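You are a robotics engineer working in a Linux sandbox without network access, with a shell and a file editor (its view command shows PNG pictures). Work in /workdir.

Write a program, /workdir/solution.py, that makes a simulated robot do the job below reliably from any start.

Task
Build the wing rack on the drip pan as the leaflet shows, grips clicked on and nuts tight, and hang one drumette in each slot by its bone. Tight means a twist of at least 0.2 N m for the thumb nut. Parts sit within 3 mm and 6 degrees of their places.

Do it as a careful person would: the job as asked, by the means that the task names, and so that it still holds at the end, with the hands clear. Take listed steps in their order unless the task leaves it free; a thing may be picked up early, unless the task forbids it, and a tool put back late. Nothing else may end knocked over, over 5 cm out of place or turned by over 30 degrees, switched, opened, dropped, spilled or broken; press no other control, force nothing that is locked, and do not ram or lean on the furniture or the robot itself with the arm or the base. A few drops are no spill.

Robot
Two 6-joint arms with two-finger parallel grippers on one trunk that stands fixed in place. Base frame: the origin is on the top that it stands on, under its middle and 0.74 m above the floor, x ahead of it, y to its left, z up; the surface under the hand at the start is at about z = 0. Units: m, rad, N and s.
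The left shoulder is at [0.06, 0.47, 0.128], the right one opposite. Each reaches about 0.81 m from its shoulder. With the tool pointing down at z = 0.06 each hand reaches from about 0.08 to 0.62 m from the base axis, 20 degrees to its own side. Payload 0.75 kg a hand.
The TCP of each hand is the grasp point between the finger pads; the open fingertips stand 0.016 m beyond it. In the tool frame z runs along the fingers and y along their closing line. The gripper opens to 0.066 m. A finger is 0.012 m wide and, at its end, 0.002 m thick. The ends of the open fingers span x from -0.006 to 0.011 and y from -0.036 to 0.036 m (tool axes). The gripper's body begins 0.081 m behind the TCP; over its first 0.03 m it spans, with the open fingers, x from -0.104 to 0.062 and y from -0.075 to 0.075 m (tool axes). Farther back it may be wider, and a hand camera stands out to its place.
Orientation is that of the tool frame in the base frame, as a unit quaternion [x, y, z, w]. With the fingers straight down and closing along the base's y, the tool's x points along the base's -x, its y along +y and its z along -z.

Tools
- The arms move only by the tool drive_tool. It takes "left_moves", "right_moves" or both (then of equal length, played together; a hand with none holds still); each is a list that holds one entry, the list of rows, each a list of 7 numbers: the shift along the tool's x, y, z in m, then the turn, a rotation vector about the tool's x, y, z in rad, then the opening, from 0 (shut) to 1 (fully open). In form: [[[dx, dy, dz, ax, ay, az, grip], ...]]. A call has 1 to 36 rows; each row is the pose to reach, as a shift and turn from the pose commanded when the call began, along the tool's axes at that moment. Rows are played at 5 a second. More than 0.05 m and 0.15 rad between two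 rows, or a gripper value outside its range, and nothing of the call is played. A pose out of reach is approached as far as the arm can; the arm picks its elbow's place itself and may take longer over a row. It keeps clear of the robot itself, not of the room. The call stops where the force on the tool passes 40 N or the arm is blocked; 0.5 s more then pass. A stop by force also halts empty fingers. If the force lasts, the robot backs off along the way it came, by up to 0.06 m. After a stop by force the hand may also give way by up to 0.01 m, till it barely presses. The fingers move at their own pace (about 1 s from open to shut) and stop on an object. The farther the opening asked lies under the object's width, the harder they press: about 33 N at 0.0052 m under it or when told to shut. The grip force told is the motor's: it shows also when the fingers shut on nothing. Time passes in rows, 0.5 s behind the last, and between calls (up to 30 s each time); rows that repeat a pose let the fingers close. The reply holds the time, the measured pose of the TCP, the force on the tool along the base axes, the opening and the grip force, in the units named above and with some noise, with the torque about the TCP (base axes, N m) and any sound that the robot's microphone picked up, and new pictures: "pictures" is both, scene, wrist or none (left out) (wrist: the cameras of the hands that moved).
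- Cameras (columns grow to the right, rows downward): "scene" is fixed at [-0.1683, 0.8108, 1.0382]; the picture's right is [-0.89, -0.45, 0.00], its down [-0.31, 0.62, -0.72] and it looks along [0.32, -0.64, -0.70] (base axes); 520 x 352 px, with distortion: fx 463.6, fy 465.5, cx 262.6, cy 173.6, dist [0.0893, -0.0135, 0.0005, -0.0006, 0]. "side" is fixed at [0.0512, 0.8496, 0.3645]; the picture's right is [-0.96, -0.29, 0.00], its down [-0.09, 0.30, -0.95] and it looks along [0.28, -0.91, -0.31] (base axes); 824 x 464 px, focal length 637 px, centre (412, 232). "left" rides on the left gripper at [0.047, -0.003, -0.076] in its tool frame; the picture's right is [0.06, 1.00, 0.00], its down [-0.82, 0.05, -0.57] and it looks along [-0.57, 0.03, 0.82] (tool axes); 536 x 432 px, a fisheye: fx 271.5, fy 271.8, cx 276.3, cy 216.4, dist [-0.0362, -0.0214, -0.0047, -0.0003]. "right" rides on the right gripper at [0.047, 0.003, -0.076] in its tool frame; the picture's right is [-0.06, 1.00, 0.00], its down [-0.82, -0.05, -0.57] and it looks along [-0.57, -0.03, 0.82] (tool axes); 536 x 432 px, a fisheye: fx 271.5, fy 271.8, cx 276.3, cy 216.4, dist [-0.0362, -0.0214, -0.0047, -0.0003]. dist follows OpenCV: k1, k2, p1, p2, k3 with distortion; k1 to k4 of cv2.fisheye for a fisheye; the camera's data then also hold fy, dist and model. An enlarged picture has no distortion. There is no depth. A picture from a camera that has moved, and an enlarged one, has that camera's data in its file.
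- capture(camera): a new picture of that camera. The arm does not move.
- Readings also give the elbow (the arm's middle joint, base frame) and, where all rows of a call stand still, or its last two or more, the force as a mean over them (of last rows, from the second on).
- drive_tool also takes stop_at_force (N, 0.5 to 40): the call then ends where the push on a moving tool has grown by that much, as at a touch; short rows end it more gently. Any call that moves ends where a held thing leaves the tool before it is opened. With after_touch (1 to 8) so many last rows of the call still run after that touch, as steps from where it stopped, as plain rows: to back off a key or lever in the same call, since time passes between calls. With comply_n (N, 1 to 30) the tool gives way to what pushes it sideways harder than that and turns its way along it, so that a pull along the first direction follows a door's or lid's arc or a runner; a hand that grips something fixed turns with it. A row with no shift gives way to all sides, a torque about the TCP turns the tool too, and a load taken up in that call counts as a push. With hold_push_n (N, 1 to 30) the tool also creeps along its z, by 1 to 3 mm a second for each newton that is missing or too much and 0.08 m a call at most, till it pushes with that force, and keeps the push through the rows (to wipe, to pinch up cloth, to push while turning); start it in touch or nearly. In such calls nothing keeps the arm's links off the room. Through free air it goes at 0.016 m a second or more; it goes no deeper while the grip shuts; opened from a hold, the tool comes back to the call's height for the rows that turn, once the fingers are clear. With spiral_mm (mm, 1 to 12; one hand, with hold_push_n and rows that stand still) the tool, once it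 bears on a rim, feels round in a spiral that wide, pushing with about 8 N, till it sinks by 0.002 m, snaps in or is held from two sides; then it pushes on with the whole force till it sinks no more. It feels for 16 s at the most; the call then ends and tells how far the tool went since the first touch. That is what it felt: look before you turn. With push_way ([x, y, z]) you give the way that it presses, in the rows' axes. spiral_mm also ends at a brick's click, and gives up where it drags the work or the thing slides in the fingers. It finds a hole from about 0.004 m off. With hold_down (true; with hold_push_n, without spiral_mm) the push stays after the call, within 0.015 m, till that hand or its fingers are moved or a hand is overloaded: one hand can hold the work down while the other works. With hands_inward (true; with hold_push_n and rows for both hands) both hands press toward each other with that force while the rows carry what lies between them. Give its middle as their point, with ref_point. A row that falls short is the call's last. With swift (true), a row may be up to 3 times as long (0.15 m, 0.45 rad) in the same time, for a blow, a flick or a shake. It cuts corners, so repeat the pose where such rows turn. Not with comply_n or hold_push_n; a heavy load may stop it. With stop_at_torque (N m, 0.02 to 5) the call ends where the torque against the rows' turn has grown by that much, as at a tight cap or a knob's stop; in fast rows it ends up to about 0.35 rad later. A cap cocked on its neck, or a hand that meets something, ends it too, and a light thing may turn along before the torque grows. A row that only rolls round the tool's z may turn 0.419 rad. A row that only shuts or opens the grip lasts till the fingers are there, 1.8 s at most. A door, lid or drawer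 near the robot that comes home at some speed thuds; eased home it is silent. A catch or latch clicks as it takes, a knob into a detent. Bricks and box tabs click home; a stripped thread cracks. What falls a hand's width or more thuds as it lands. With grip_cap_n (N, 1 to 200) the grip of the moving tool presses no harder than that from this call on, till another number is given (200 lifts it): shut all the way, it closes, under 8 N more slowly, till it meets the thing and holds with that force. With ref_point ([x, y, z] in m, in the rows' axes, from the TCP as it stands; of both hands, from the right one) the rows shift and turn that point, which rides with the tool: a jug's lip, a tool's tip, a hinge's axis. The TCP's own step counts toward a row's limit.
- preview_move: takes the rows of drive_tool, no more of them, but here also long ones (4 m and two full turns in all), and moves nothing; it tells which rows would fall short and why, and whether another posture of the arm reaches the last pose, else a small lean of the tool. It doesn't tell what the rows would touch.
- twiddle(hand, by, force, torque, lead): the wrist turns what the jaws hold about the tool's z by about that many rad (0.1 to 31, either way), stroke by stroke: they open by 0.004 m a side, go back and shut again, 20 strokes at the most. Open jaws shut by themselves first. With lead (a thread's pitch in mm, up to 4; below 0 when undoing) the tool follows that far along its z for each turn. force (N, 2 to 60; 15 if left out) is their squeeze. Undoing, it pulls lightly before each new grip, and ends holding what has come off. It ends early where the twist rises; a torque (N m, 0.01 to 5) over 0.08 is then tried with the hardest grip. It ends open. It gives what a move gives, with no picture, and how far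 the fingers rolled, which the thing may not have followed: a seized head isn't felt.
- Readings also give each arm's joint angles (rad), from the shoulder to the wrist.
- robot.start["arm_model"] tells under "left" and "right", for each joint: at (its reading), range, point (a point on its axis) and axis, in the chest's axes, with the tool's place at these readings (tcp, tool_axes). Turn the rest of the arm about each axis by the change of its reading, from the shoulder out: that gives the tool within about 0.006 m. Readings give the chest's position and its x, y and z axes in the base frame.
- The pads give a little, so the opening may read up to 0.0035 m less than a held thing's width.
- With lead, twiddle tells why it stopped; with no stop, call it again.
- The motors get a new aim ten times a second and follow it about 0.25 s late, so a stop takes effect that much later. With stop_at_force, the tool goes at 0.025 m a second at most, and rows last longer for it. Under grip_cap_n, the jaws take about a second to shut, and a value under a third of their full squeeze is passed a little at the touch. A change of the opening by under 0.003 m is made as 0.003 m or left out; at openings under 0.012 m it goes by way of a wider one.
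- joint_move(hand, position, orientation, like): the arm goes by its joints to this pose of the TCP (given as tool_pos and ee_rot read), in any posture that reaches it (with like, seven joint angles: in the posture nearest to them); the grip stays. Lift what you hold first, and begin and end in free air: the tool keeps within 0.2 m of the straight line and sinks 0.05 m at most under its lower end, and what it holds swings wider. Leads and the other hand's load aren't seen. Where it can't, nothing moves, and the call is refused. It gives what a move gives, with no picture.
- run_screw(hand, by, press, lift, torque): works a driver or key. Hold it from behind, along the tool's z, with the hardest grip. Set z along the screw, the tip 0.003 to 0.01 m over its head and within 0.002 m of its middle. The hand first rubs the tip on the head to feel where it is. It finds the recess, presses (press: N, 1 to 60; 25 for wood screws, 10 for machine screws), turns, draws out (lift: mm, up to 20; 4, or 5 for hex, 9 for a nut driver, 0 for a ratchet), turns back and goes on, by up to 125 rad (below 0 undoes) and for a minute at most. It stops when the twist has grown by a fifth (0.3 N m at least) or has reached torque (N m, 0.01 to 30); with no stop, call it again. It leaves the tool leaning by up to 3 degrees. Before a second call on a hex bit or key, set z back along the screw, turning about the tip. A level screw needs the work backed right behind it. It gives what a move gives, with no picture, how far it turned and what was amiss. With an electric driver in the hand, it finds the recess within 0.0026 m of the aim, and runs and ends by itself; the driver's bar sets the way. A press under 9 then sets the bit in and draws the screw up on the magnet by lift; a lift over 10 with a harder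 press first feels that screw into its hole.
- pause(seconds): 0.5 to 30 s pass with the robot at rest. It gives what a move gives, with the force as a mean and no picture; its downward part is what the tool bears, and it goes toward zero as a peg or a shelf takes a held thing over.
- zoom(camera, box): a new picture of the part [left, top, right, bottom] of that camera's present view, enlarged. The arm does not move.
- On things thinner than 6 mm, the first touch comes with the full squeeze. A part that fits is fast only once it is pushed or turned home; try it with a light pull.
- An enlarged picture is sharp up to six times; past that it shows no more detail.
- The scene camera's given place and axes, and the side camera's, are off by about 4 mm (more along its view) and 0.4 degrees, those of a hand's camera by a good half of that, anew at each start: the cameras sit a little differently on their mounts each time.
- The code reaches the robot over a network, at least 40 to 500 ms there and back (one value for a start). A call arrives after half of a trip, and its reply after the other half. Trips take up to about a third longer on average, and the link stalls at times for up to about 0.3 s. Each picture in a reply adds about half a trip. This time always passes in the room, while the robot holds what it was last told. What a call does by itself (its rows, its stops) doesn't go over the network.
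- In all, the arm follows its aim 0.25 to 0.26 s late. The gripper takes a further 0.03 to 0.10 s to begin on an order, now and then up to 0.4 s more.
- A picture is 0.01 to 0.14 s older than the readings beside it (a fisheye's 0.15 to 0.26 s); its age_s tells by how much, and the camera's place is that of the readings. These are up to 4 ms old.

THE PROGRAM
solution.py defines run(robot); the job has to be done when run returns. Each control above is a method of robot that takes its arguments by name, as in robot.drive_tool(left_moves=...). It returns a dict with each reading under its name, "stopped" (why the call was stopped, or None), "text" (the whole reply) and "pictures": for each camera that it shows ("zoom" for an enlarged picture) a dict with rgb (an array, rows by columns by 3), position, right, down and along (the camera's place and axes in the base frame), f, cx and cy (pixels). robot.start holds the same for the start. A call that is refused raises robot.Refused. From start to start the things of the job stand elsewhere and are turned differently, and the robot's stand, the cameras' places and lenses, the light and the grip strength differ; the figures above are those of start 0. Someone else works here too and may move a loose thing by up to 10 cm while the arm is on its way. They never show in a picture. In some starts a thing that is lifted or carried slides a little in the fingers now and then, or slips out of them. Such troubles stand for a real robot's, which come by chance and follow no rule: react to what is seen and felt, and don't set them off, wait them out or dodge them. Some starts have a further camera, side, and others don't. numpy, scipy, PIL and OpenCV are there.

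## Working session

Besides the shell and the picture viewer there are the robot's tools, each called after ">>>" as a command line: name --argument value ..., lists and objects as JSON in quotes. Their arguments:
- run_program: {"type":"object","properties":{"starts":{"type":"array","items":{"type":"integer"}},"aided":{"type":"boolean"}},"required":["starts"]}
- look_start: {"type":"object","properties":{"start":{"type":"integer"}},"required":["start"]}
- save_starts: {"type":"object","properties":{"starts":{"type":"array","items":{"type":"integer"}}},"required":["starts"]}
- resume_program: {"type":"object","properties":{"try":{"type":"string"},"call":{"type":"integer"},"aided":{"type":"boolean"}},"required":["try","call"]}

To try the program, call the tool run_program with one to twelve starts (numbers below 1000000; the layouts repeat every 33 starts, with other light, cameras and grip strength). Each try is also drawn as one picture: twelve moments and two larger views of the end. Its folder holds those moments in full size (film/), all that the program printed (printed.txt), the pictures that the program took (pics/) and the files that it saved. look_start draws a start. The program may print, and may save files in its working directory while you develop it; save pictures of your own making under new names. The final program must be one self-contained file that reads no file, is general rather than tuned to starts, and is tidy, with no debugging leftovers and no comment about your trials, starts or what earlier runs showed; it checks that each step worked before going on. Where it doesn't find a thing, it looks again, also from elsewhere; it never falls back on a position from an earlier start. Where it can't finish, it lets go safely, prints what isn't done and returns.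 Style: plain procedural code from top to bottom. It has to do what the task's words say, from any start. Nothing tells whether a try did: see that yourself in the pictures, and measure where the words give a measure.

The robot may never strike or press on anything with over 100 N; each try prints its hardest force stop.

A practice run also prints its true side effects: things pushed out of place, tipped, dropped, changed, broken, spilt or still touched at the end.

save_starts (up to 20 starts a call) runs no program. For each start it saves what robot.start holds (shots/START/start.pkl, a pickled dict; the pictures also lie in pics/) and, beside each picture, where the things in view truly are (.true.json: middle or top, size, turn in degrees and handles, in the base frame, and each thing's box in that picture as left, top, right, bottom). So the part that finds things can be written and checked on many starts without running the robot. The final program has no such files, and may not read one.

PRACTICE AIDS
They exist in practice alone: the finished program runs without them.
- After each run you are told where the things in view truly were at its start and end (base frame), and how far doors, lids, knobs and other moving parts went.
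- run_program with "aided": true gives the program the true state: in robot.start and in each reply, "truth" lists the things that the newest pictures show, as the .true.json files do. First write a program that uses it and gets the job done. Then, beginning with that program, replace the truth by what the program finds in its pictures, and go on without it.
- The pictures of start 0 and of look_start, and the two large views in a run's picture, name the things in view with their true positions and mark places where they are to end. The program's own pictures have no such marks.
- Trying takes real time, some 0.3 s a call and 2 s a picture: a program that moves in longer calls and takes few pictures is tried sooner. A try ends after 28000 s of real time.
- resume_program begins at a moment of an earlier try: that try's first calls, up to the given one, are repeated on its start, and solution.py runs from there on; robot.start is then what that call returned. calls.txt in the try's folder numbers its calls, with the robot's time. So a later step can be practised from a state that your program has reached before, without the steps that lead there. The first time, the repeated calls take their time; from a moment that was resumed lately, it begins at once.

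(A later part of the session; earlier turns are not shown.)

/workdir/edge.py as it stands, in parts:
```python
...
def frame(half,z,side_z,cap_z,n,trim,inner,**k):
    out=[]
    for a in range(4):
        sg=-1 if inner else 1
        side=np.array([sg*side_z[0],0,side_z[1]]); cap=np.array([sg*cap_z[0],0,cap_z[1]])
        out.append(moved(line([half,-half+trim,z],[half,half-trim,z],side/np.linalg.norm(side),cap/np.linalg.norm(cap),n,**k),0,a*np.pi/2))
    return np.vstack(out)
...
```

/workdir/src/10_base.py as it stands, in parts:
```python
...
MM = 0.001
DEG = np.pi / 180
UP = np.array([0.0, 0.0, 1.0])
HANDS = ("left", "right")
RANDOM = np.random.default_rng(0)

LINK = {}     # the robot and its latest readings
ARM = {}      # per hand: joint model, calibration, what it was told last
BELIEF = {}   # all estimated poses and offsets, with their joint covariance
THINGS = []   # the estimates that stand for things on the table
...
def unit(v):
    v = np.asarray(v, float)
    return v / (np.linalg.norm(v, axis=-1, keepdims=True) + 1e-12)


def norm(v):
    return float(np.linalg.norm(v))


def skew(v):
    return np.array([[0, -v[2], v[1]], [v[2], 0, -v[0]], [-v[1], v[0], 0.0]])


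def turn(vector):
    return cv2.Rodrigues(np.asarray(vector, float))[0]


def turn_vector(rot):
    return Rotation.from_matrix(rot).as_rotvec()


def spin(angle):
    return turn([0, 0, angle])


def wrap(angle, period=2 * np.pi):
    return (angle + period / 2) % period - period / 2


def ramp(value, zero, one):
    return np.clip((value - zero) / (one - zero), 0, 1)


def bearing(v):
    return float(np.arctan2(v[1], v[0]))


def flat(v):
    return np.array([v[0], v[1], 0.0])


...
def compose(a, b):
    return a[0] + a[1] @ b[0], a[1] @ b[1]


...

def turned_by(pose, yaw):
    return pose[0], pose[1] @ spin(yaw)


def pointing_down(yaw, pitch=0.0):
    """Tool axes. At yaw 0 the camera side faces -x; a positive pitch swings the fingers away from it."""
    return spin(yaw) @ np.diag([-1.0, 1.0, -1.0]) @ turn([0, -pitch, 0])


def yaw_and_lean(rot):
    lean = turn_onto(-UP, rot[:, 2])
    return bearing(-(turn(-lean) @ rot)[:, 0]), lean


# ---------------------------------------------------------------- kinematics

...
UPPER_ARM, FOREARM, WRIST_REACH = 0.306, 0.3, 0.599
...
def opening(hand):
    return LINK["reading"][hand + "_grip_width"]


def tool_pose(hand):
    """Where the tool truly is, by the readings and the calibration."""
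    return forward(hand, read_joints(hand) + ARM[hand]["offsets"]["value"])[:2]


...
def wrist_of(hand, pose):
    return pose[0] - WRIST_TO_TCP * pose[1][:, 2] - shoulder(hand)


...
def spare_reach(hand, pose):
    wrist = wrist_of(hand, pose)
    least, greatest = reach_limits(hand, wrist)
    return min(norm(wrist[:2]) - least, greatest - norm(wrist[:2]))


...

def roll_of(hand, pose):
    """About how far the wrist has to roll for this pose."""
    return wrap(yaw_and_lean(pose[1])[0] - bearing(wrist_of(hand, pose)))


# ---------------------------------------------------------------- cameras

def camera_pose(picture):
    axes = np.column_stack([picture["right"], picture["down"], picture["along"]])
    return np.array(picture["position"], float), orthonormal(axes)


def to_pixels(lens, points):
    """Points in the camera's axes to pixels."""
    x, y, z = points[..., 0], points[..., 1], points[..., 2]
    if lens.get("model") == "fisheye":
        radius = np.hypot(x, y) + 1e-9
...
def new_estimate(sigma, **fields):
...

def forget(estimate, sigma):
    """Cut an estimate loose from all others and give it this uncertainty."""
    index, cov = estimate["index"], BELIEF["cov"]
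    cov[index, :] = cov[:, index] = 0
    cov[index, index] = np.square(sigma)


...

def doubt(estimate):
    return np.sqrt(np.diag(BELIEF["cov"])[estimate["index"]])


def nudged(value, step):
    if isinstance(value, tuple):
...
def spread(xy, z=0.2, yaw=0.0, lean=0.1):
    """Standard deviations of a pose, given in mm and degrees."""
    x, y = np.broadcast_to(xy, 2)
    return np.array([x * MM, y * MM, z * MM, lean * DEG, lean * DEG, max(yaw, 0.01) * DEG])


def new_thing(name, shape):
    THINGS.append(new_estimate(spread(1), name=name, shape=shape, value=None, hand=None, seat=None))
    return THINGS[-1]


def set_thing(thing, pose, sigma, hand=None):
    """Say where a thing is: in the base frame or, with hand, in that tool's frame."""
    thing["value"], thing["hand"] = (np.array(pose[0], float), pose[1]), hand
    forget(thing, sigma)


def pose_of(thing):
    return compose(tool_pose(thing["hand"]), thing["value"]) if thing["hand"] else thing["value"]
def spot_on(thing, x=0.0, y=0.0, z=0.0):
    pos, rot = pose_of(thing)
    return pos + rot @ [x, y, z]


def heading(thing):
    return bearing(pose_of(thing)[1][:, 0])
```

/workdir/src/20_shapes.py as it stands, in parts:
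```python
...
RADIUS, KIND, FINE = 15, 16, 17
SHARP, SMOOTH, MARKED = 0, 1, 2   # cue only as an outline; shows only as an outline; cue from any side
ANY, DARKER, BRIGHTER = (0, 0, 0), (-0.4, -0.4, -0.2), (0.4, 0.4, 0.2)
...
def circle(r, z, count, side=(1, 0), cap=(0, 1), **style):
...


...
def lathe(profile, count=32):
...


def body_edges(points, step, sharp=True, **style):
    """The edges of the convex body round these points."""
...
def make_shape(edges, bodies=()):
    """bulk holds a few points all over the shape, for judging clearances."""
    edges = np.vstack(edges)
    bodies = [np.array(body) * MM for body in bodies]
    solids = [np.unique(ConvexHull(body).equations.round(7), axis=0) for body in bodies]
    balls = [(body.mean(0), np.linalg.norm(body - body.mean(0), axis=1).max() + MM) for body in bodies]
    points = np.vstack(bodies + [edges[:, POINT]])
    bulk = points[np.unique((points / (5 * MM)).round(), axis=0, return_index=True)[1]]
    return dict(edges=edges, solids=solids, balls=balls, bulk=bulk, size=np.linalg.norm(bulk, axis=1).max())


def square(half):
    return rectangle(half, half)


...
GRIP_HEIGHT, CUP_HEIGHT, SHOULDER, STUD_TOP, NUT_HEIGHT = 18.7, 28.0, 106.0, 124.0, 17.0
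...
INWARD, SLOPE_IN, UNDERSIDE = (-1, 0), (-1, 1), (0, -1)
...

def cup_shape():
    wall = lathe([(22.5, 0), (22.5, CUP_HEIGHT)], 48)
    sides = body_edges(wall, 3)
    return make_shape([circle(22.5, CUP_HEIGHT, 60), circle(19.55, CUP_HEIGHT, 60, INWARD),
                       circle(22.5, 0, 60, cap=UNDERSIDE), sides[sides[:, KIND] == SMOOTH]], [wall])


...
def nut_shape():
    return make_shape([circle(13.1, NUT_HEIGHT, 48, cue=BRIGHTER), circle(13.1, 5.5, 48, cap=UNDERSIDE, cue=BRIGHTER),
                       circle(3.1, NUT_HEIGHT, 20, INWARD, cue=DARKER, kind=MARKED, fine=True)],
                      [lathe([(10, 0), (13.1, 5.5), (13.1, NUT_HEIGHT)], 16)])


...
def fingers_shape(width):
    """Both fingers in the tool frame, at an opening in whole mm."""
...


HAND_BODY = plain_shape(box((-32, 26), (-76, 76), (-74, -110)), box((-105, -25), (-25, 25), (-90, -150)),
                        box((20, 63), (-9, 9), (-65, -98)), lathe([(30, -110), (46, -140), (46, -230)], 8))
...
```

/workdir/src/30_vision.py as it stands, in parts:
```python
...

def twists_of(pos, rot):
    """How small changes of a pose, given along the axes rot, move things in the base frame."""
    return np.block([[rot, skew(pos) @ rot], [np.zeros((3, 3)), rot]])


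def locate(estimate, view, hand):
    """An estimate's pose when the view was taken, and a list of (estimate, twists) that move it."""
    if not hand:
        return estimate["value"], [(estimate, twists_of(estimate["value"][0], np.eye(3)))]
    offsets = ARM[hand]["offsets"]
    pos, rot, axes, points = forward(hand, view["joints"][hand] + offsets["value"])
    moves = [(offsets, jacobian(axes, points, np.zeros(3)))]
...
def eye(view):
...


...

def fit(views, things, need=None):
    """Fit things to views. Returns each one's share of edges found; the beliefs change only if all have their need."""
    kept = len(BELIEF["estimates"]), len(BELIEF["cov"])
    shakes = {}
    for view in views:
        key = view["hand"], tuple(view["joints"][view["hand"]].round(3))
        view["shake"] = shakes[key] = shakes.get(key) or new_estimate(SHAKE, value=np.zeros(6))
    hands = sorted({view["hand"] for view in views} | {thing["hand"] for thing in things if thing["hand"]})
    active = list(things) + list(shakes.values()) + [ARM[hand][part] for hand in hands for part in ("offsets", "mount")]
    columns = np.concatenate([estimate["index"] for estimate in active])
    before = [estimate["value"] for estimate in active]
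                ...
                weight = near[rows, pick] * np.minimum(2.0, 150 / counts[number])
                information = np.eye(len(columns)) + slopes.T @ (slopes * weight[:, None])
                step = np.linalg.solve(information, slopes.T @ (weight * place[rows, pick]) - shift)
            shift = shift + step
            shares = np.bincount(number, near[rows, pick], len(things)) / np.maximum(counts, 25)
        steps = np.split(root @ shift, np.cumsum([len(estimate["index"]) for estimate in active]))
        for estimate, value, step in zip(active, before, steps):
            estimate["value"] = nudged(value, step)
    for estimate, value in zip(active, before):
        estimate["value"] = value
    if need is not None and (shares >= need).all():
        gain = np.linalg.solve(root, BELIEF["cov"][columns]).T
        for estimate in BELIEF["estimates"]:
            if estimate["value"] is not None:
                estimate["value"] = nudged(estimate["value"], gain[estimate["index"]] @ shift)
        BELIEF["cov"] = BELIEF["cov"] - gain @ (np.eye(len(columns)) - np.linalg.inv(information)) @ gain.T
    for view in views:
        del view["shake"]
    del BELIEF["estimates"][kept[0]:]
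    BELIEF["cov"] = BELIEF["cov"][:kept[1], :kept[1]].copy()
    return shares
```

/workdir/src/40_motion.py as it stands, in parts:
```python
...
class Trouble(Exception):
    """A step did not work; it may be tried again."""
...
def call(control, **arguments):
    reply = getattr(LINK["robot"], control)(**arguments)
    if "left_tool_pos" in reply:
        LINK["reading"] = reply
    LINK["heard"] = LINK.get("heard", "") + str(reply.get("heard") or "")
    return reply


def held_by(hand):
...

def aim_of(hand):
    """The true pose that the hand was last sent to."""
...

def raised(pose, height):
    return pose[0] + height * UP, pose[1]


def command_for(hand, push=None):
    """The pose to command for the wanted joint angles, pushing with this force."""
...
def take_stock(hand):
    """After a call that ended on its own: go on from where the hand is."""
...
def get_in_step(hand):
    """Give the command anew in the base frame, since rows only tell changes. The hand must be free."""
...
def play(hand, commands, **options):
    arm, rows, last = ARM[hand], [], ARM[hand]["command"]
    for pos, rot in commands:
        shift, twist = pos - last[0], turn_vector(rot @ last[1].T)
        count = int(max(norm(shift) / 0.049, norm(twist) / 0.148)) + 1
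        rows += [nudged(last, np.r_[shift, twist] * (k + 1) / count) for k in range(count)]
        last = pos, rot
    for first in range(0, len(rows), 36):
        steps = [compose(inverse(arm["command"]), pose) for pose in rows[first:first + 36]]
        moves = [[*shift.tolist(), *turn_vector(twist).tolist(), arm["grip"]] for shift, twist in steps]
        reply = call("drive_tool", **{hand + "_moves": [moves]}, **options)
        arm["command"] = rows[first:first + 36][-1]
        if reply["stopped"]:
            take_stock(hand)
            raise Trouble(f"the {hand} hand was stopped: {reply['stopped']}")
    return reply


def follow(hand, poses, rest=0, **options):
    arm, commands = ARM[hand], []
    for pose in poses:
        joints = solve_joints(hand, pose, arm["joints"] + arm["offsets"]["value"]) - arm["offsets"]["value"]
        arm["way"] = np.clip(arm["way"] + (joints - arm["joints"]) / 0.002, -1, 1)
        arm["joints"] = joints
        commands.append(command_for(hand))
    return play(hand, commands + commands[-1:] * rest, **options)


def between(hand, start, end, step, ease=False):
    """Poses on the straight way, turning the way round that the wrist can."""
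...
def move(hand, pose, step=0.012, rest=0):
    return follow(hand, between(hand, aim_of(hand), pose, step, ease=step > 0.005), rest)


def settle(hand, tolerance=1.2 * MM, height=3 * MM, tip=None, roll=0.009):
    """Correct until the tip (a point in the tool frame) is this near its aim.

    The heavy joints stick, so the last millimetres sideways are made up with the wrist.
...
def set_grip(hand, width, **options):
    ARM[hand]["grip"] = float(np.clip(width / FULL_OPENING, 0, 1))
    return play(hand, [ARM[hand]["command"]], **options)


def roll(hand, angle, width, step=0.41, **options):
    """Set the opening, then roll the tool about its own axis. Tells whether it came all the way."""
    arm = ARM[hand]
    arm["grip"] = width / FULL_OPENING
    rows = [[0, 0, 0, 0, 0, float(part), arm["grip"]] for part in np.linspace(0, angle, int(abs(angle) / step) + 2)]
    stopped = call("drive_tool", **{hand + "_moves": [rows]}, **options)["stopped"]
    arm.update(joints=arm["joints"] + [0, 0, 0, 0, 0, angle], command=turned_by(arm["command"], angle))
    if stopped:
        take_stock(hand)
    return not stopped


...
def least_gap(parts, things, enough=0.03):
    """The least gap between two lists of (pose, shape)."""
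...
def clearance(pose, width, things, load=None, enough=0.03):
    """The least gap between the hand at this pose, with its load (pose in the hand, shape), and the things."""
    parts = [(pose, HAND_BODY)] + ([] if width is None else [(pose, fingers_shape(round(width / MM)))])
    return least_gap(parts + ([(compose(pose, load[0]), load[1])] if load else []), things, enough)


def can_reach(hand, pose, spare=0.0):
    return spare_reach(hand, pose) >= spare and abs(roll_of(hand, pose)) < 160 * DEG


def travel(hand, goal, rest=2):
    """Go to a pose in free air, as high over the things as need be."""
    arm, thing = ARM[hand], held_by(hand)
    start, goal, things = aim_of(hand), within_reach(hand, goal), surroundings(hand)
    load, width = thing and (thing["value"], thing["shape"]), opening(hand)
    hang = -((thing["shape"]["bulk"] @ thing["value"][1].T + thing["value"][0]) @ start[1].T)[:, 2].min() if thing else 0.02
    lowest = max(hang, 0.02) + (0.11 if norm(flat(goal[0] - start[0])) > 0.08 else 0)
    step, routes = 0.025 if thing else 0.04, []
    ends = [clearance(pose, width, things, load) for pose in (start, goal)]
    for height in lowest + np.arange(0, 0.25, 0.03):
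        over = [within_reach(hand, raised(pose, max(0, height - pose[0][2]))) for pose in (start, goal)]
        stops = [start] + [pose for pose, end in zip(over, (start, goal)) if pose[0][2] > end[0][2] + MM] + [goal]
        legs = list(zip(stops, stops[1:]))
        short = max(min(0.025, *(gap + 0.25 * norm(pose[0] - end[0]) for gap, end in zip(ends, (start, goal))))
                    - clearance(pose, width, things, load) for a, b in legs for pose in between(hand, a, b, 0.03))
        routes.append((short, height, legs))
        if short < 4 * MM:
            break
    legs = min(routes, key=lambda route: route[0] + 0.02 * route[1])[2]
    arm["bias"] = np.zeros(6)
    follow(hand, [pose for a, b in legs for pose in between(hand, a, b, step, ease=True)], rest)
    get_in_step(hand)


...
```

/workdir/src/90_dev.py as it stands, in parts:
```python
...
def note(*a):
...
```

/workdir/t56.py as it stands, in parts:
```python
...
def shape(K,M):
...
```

```bash
cd /workdir && rm -rf src_bak3 && cp -r src src_bak3 && python - <<'E'
import re
def sub(path, old, new, count=1):
    s=open(path).read()
    assert s.count(old)>=1, (path, old)
    assert count!=1 or s.count(old)==1, (path, old, s.count(old))
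    open(path,'w').write(s.replace(old,new))
b='src/10_base.py'
sub(b,'''def turned_by(pose, yaw):
    return pose[0], pose[1] @ spin(yaw)
''','''def turned_by(pose, yaw):
    return pose[0], pose[1] @ spin(yaw)


def raised(pose, height):
    return pose[0] + height * UP, pose[1]


def tilt_of(rot):
    return float(np.arccos(np.clip(rot[2, 2], -1, 1)))


def tilted(toward, tilt):
    return spin(toward) @ turn([0, tilt, 0])
''')
sub(b,'''def roll_of(hand, pose):
    """About how far the wrist has to roll for this pose."""
    return wrap(yaw_and_lean(pose[1])[0] - bearing(wrist_of(hand, pose)))
''','''def roll_of(hand, pose):
    """About how far the wrist has to roll for this pose."""
    return wrap(yaw_and_lean(pose[1])[0] - bearing(wrist_of(hand, pose)))


def bend_of(hand, pose):
    """The angle between forearm and tool at this pose."""
    wrist = wrist_of(hand, pose)
    span = norm(wrist)
    slope = np.arcsin(wrist[2] / span) - np.arccos(min((FOREARM ** 2 + span ** 2 - UPPER_ARM ** 2) / (2 * FOREARM * span), 1))
    return np.arccos(np.clip((np.cos(slope) * unit(flat(wrist)) + np.sin(slope) * UP) @ pose[1][:, 2], -1, 1))


def can_reach(hand, pose):
    return spare_reach(hand, pose) >= 0 and abs(roll_of(hand, pose)) < 160 * DEG and 20 * DEG < bend_of(hand, pose) < 121 * DEG
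''')
sub(b,'''def forget(estimate, sigma):
    """Cut an estimate loose from all others and give it this uncertainty."""
    index, cov = estimate["index"], BELIEF["cov"]
    cov[index, :] = cov[:, index] = 0
    cov[index, index] = np.square(sigma)
''','''def twists_of(pos, rot):
    """How small changes of a pose, given along the axes rot, move things in the base frame."""
    return np.block([[rot, skew(pos) @ rot], [np.zeros((3, 3)), rot]])


def forget(estimate, sigma, pivot=(0, 0, 0)):
    """Cut an estimate loose from all others and give it this uncertainty, its turns being about the pivot."""
    index, cov, root = estimate["index"], BELIEF["cov"], twists_of(pivot, np.eye(3)) * sigma
    cov[index, :] = cov[:, index] = 0
    cov[np.ix_(index, index)] = root @ root.T
''')
sub(b,'''def doubt(estimate):
    return np.sqrt(np.diag(BELIEF["cov"])[estimate["index"]])


''','')
sub(b,'''    THINGS.append(new_estimate(spread(1), name=name, shape=shape, value=None, hand=None, seat=None))
    return THINGS[-1]
''','''    THINGS.append(new_estimate(spread(1), name=name, shape=shape, value=None, hand=None, seat=None, plan=None,
                               home=None, inspected=False, lost=False))


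def named(name):
    return [thing for thing in THINGS if thing["name"] == name]
''')
sub(b,'''    forget(thing, sigma)


def pose_of''','''    forget(thing, sigma, PAD - pose[0] if hand else flat(pose[1] @ thing["shape"]["middle"]))


def pose_of''')
sub(b,'''def heading(thing):''','''def middle_of(thing):
    return spot_on(thing, *thing["shape"]["middle"])


def heading(thing):''')
sub(b,'''RANDOM = np.random.default_rng(0)
''','''PAD = np.array([0.0, 0.0, 0.006])   # the point in the tool frame about which a held thing may pivot
RANDOM = np.random.default_rng(0)
''')

s='src/20_shapes.py'
sub(s,'''    return dict(edges=edges, solids=solids, balls=balls, bulk=bulk, size=np.linalg.norm(bulk, axis=1).max())
''','''    return dict(edges=edges, solids=solids, balls=balls, bulk=bulk, size=np.linalg.norm(bulk, axis=1).max(),
                corners=points[ConvexHull(points).vertices], middle=(points.min(0) + points.max(0)) / 2)


def lowest_of(pose, shape):
    return pose[0][2] + (shape["corners"] @ pose[1][2]).min()


def resting(shape, rot, point):
    """The pose in which a shape, turned so, rests on this point's level with its middle over it."""
    return point - flat(rot @ shape["middle"]) - lowest_of((np.zeros(3), rot), shape) * UP, rot
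''')
sub(s,'''def cup_shape():
    wall = lathe([(22.5, 0), (22.5, CUP_HEIGHT)], 48)
    sides = body_edges(wall, 3)
    return make_shape([circle(22.5, CUP_HEIGHT, 60), circle(19.55, CUP_HEIGHT, 60, INWARD),
                       circle(22.5, 0, 60, cap=UNDERSIDE), sides[sides[:, KIND] == SMOOTH]], [wall])
''','''def flanks(body, step, **style):
    """The outline of a round body's side."""
    edges = body_edges(body, step, **style)
    return edges[edges[:, KIND] == SMOOTH]


def cup_shape():
    wall = lathe([(22.5, 0), (22.5, CUP_HEIGHT)], 48)
    return make_shape([circle(22.5, CUP_HEIGHT, 60), circle(19.55, CUP_HEIGHT, 60, INWARD),
                       circle(22.5, 0, 60, cap=UNDERSIDE), flanks(wall, 3)], [wall])
''')
sub(s,'''    return make_shape([circle(13.1, NUT_HEIGHT, 48, cue=BRIGHTER), circle(13.1, 5.5, 48, cap=UNDERSIDE, cue=BRIGHTER),
                       circle(3.1, NUT_HEIGHT, 20, INWARD, cue=DARKER, kind=MARKED, fine=True)],
                      [lathe([(10, 0), (13.1, 5.5), (13.1, NUT_HEIGHT)], 16)])
''','''    head, collar = lathe([(13.1, 5.5), (13.1, NUT_HEIGHT)], 24), lathe([(7, 0), (7, 5.5)], 16)
    hole = dict(cue=DARKER, kind=MARKED, fine=True)
    return make_shape([circle(13.1, NUT_HEIGHT, 48, cue=BRIGHTER), circle(13.1, 5.5, 48, cap=UNDERSIDE, cue=BRIGHTER),
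                       flanks(head, 2, cue=BRIGHTER), circle(7, 0, 24, cap=UNDERSIDE), flanks(collar, 2),
                       circle(3.1, NUT_HEIGHT, 20, INWARD, **hole), circle(3.4, 0, 20, INWARD, UNDERSIDE, **hole)],
                      [head, collar])
''')

v='src/30_vision.py'
sub(v,'''def twists_of(pos, rot):
    """How small changes of a pose, given along the axes rot, move things in the base frame."""
    return np.block([[rot, skew(pos) @ rot], [np.zeros((3, 3)), rot]])


''','')
sub(v,'''def fit(views, things, need=None):
    """Fit things to views. Returns each one's share of edges found; the beliefs change only if all have their need."""
''','''def match(views, things, need=np.inf):
    """Lay things on the edges in these views. The beliefs change only if each has its needed share of edges found.

    Returns for each thing that share, the number of edge points that should show, and its pose.
    """
''')
sub(v,'''    for estimate, value in zip(active, before):
        estimate["value"] = value
    if need is not None and (shares >= need).all():''','''    results = [dict(share=share, count=count, pose=thing["value"]) for thing, share, count in zip(things, shares, counts)]
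    for estimate, value in zip(active, before):
        estimate["value"] = value
    if (shares >= need).all():''')
sub(v,'''    BELIEF["cov"] = BELIEF["cov"][:kept[1], :kept[1]].copy()
    return shares
''','''    BELIEF["cov"] = BELIEF["cov"][:kept[1], :kept[1]].copy()
    return results


def need_of(thing):
    return 0.29 if thing["name"] == "drumette" else 0.38


def fit(views, things, need=None):
    """Tells whether all the things were found where they are believed to be; if so, the beliefs are made exact."""
    needs = np.array([need or need_of(thing) for thing in things])
    return all(result["share"] >= least for result, least in zip(match(views, things, needs), needs))


def fit_best(views, things, guesses, sure=1.0, need=None):
    """Fit with that guess (pose, sigma) for the first thing which shows best. The first guess is the likeliest.

    No more are tried after the second once one has a sure share of its edges found.
    """
    thing, tried = things[0], []
    for pose, sigma in guesses:
        set_thing(thing, pose, sigma, thing["hand"])
        result = match(views, things)[0]
        tried.append(dict(result, sigma=sigma, evidence=(result["share"] - (0.29 if tried else 0.25)) * result["count"]))
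        if len(tried) > 1 and max(one["share"] for one in tried) > sure:
            break
    best = max(tried, key=lambda one: one["evidence"] + 1e3 * (one["share"] > (need or need_of(thing))))
    note("best", thing["name"], [one is best for one in tried].index(True), "of", len(tried), "first", tried[0]["share"], tried[0]["evidence"], "top", [(k, round(tried[k]["share"], 2), round(tried[k]["evidence"])) for k in np.argsort([-one["evidence"] for one in tried])[:3].tolist()])
    set_thing(thing, guesses[0][0] if best is tried[0] else best["pose"], best["sigma"], thing["hand"])
    if fit(views, things, need):
        return True
    set_thing(thing, *guesses[0], thing["hand"])
    return False
''')

m='src/40_motion.py'
sub(m,'''    reply = getattr(LINK["robot"], control)(**arguments)
''','''    try:
        reply = getattr(LINK["robot"], control)(**arguments)
    except LINK["robot"].Refused as refusal:
        raise Trouble(f"{control} was refused: {refusal}") from refusal
''')
sub(m,'''def raised(pose, height):
    return pose[0] + height * UP, pose[1]


''','''def slipped_out(hand):
    thing = held_by(hand)
    return thing is not None and opening(hand) < 0.5 * thing["width"]


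''')
sub(m,'''            raise Trouble(f"the {hand} hand was stopped: {reply['stopped']}")
    return reply
''','''            raise Trouble(f"the {hand} hand was stopped: {reply['stopped']}")
    (pos, rot), aim = tool_pose(hand), aim_of(hand)
    if norm(pos - aim[0]) > 0.04 or norm(turn_vector(rot @ aim[1].T)) > 0.25:
        take_stock(hand)
        get_in_step(hand)
        raise Trouble(f"the {hand} hand did not get to where it was sent")
    if slipped_out(hand):
        raise Trouble(f"the {held_by(hand)['name']} slipped out of the fingers")
''')
sub(m,'''    return play(hand, commands + commands[-1:] * rest, **options)''','''    play(hand, commands + commands[-1:] * rest)''')
sub(m,'def follow(hand, poses, rest=0, **options):','def follow(hand, poses, rest=0):')
sub(m,'''    return follow(hand, between(hand, aim_of(hand), pose, step, ease=step > 0.005), rest)
''','''    follow(hand, between(hand, aim_of(hand), pose, step, ease=step > 0.005), rest)


def rise(hand, height, step=0.012):
    move(hand, raised(aim_of(hand), height), step)
''')
sub(m,'''    return play(hand, [ARM[hand]["command"]], **options)''','''    play(hand, [ARM[hand]["command"]], **options)''')
sub(m,'''Tells whether it came all the way."""''','''Tells why it was stopped, if it was."""''')
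sub(m,'''    arm.update(joints=arm["joints"] + [0, 0, 0, 0, 0, angle], command=turned_by(arm["command"], angle))
    if stopped:
        take_stock(hand)
    return not stopped
''','''    sense = np.sign(arm["model"]["axis"][5] @ arm["model"]["rot"][:, 2])
    arm.update(joints=arm["joints"] + [0, 0, 0, 0, 0, sense * angle], command=turned_by(arm["command"], angle))
    if stopped:
        take_stock(hand)
    return stopped
''')
sub(m,'''def can_reach(hand, pose, spare=0.0):
    return spare_reach(hand, pose) >= spare and abs(roll_of(hand, pose)) < 160 * DEG
''','''def posture_cost(hand, pose, width, lift=0.0):
    """How awkward it is for the arm to stand here, over the bare table, and to rise by lift."""
    tips, body = lowest_of(pose, fingers_shape(round(width / MM))), lowest_of(pose, HAND_BODY)
    if tips < 0.001 or body < 0.008 or not can_reach(hand, pose) or not can_reach(hand, raised(pose, lift)):
        return np.inf
    spare = min(spare_reach(hand, pose), spare_reach(hand, raised(pose, lift)))
    return (3 * ramp(spare, 0.035, 0) ** 2 + (roll_of(hand, pose) / np.pi) ** 2 + (np.arccos(min(-pose[1][2, 2], 1)) / 0.65) ** 2
            + 2 * ramp(tips, 0.004, 0.001) + 2 * ramp(body, 0.025, 0.008))


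def backed_off(pose, distance):
    """The tool pose drawn up so far along the fingers' inner faces."""
    closing = pose[1][:, 1]
    return pose[0] + distance * unit(UP - closing[2] * closing), pose[1]


def crowding_cost(pose, width, things, lift=0.0):
    """How near the hand comes to these things when it stands here and when it rises by lift."""
    poses = pose, backed_off(pose, lift)
    body = least_gap([(one, HAND_BODY) for one in poses], things, 0.02)
    gap = least_gap([(one, fingers_shape(round(width / MM))) for one in poses], things, min(body, 0.006))
    return 4 * ramp(gap, 0.006, 0) ** 2 + 40 * ramp(gap, 0.0005, -0.005) + 4 * ramp(body, 0.02, 0) ** 2
''')
sub(m,'''    parts = [(pose, HAND_BODY)] + ([] if width is None else [(pose, fingers_shape(round(width / MM)))])
''','''    parts = [(pose, HAND_BODY), (pose, fingers_shape(round(width / MM)))]
''')
sub(m,'''    hang = -((thing["shape"]["bulk"] @ thing["value"][1].T + thing["value"][0]) @ start[1].T)[:, 2].min() if thing else 0.02
''','''    hang = start[0][2] - lowest_of(compose(start, load[0]), load[1]) if thing else 0
''')
E
grep -n "fit(" src/*.py | grep -v "^src/90"
```

```text
src/30_vision.py:241:def fit(views, things, need=None):
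src/30_vision.py:262:    if fit(views, things, need):
src/50_find.py:172:        share = fit(best_views(views, pos + 0.02 * UP, 3), missing[:1], need)[0]
src/50_find.py:216:        if pan["value"] is not None and fit(views[-1:], [pan], 0.3)[0] >= 0.3 or not spot([pan], views[-1:], area((0.1, 0.6), (-0.3, 0.3))):
src/50_find.py:238:            fit(views[-1:], [pan], 0.35)
src/60_handle.py:78:        return fit(views, [thing])[0]
src/60_handle.py:91:        shares.append(fit(views, things)[which])
src/60_handle.py:94:    return min(fit(views, things, need)) >= need
src/60_handle.py:104:        seen = fit(views, [thing], least_share)[0] >= least_share
src/70_job.py:22:        if support and (swing or shift > 2) and fit(views, support, 0.3)[0] >= 0.3:
src/70_job.py:27:        if min(fit(views, [thing] + support, 0.3)) >= 0.3 and (name == "drumette" or looks_right(views[0], thing)):
```

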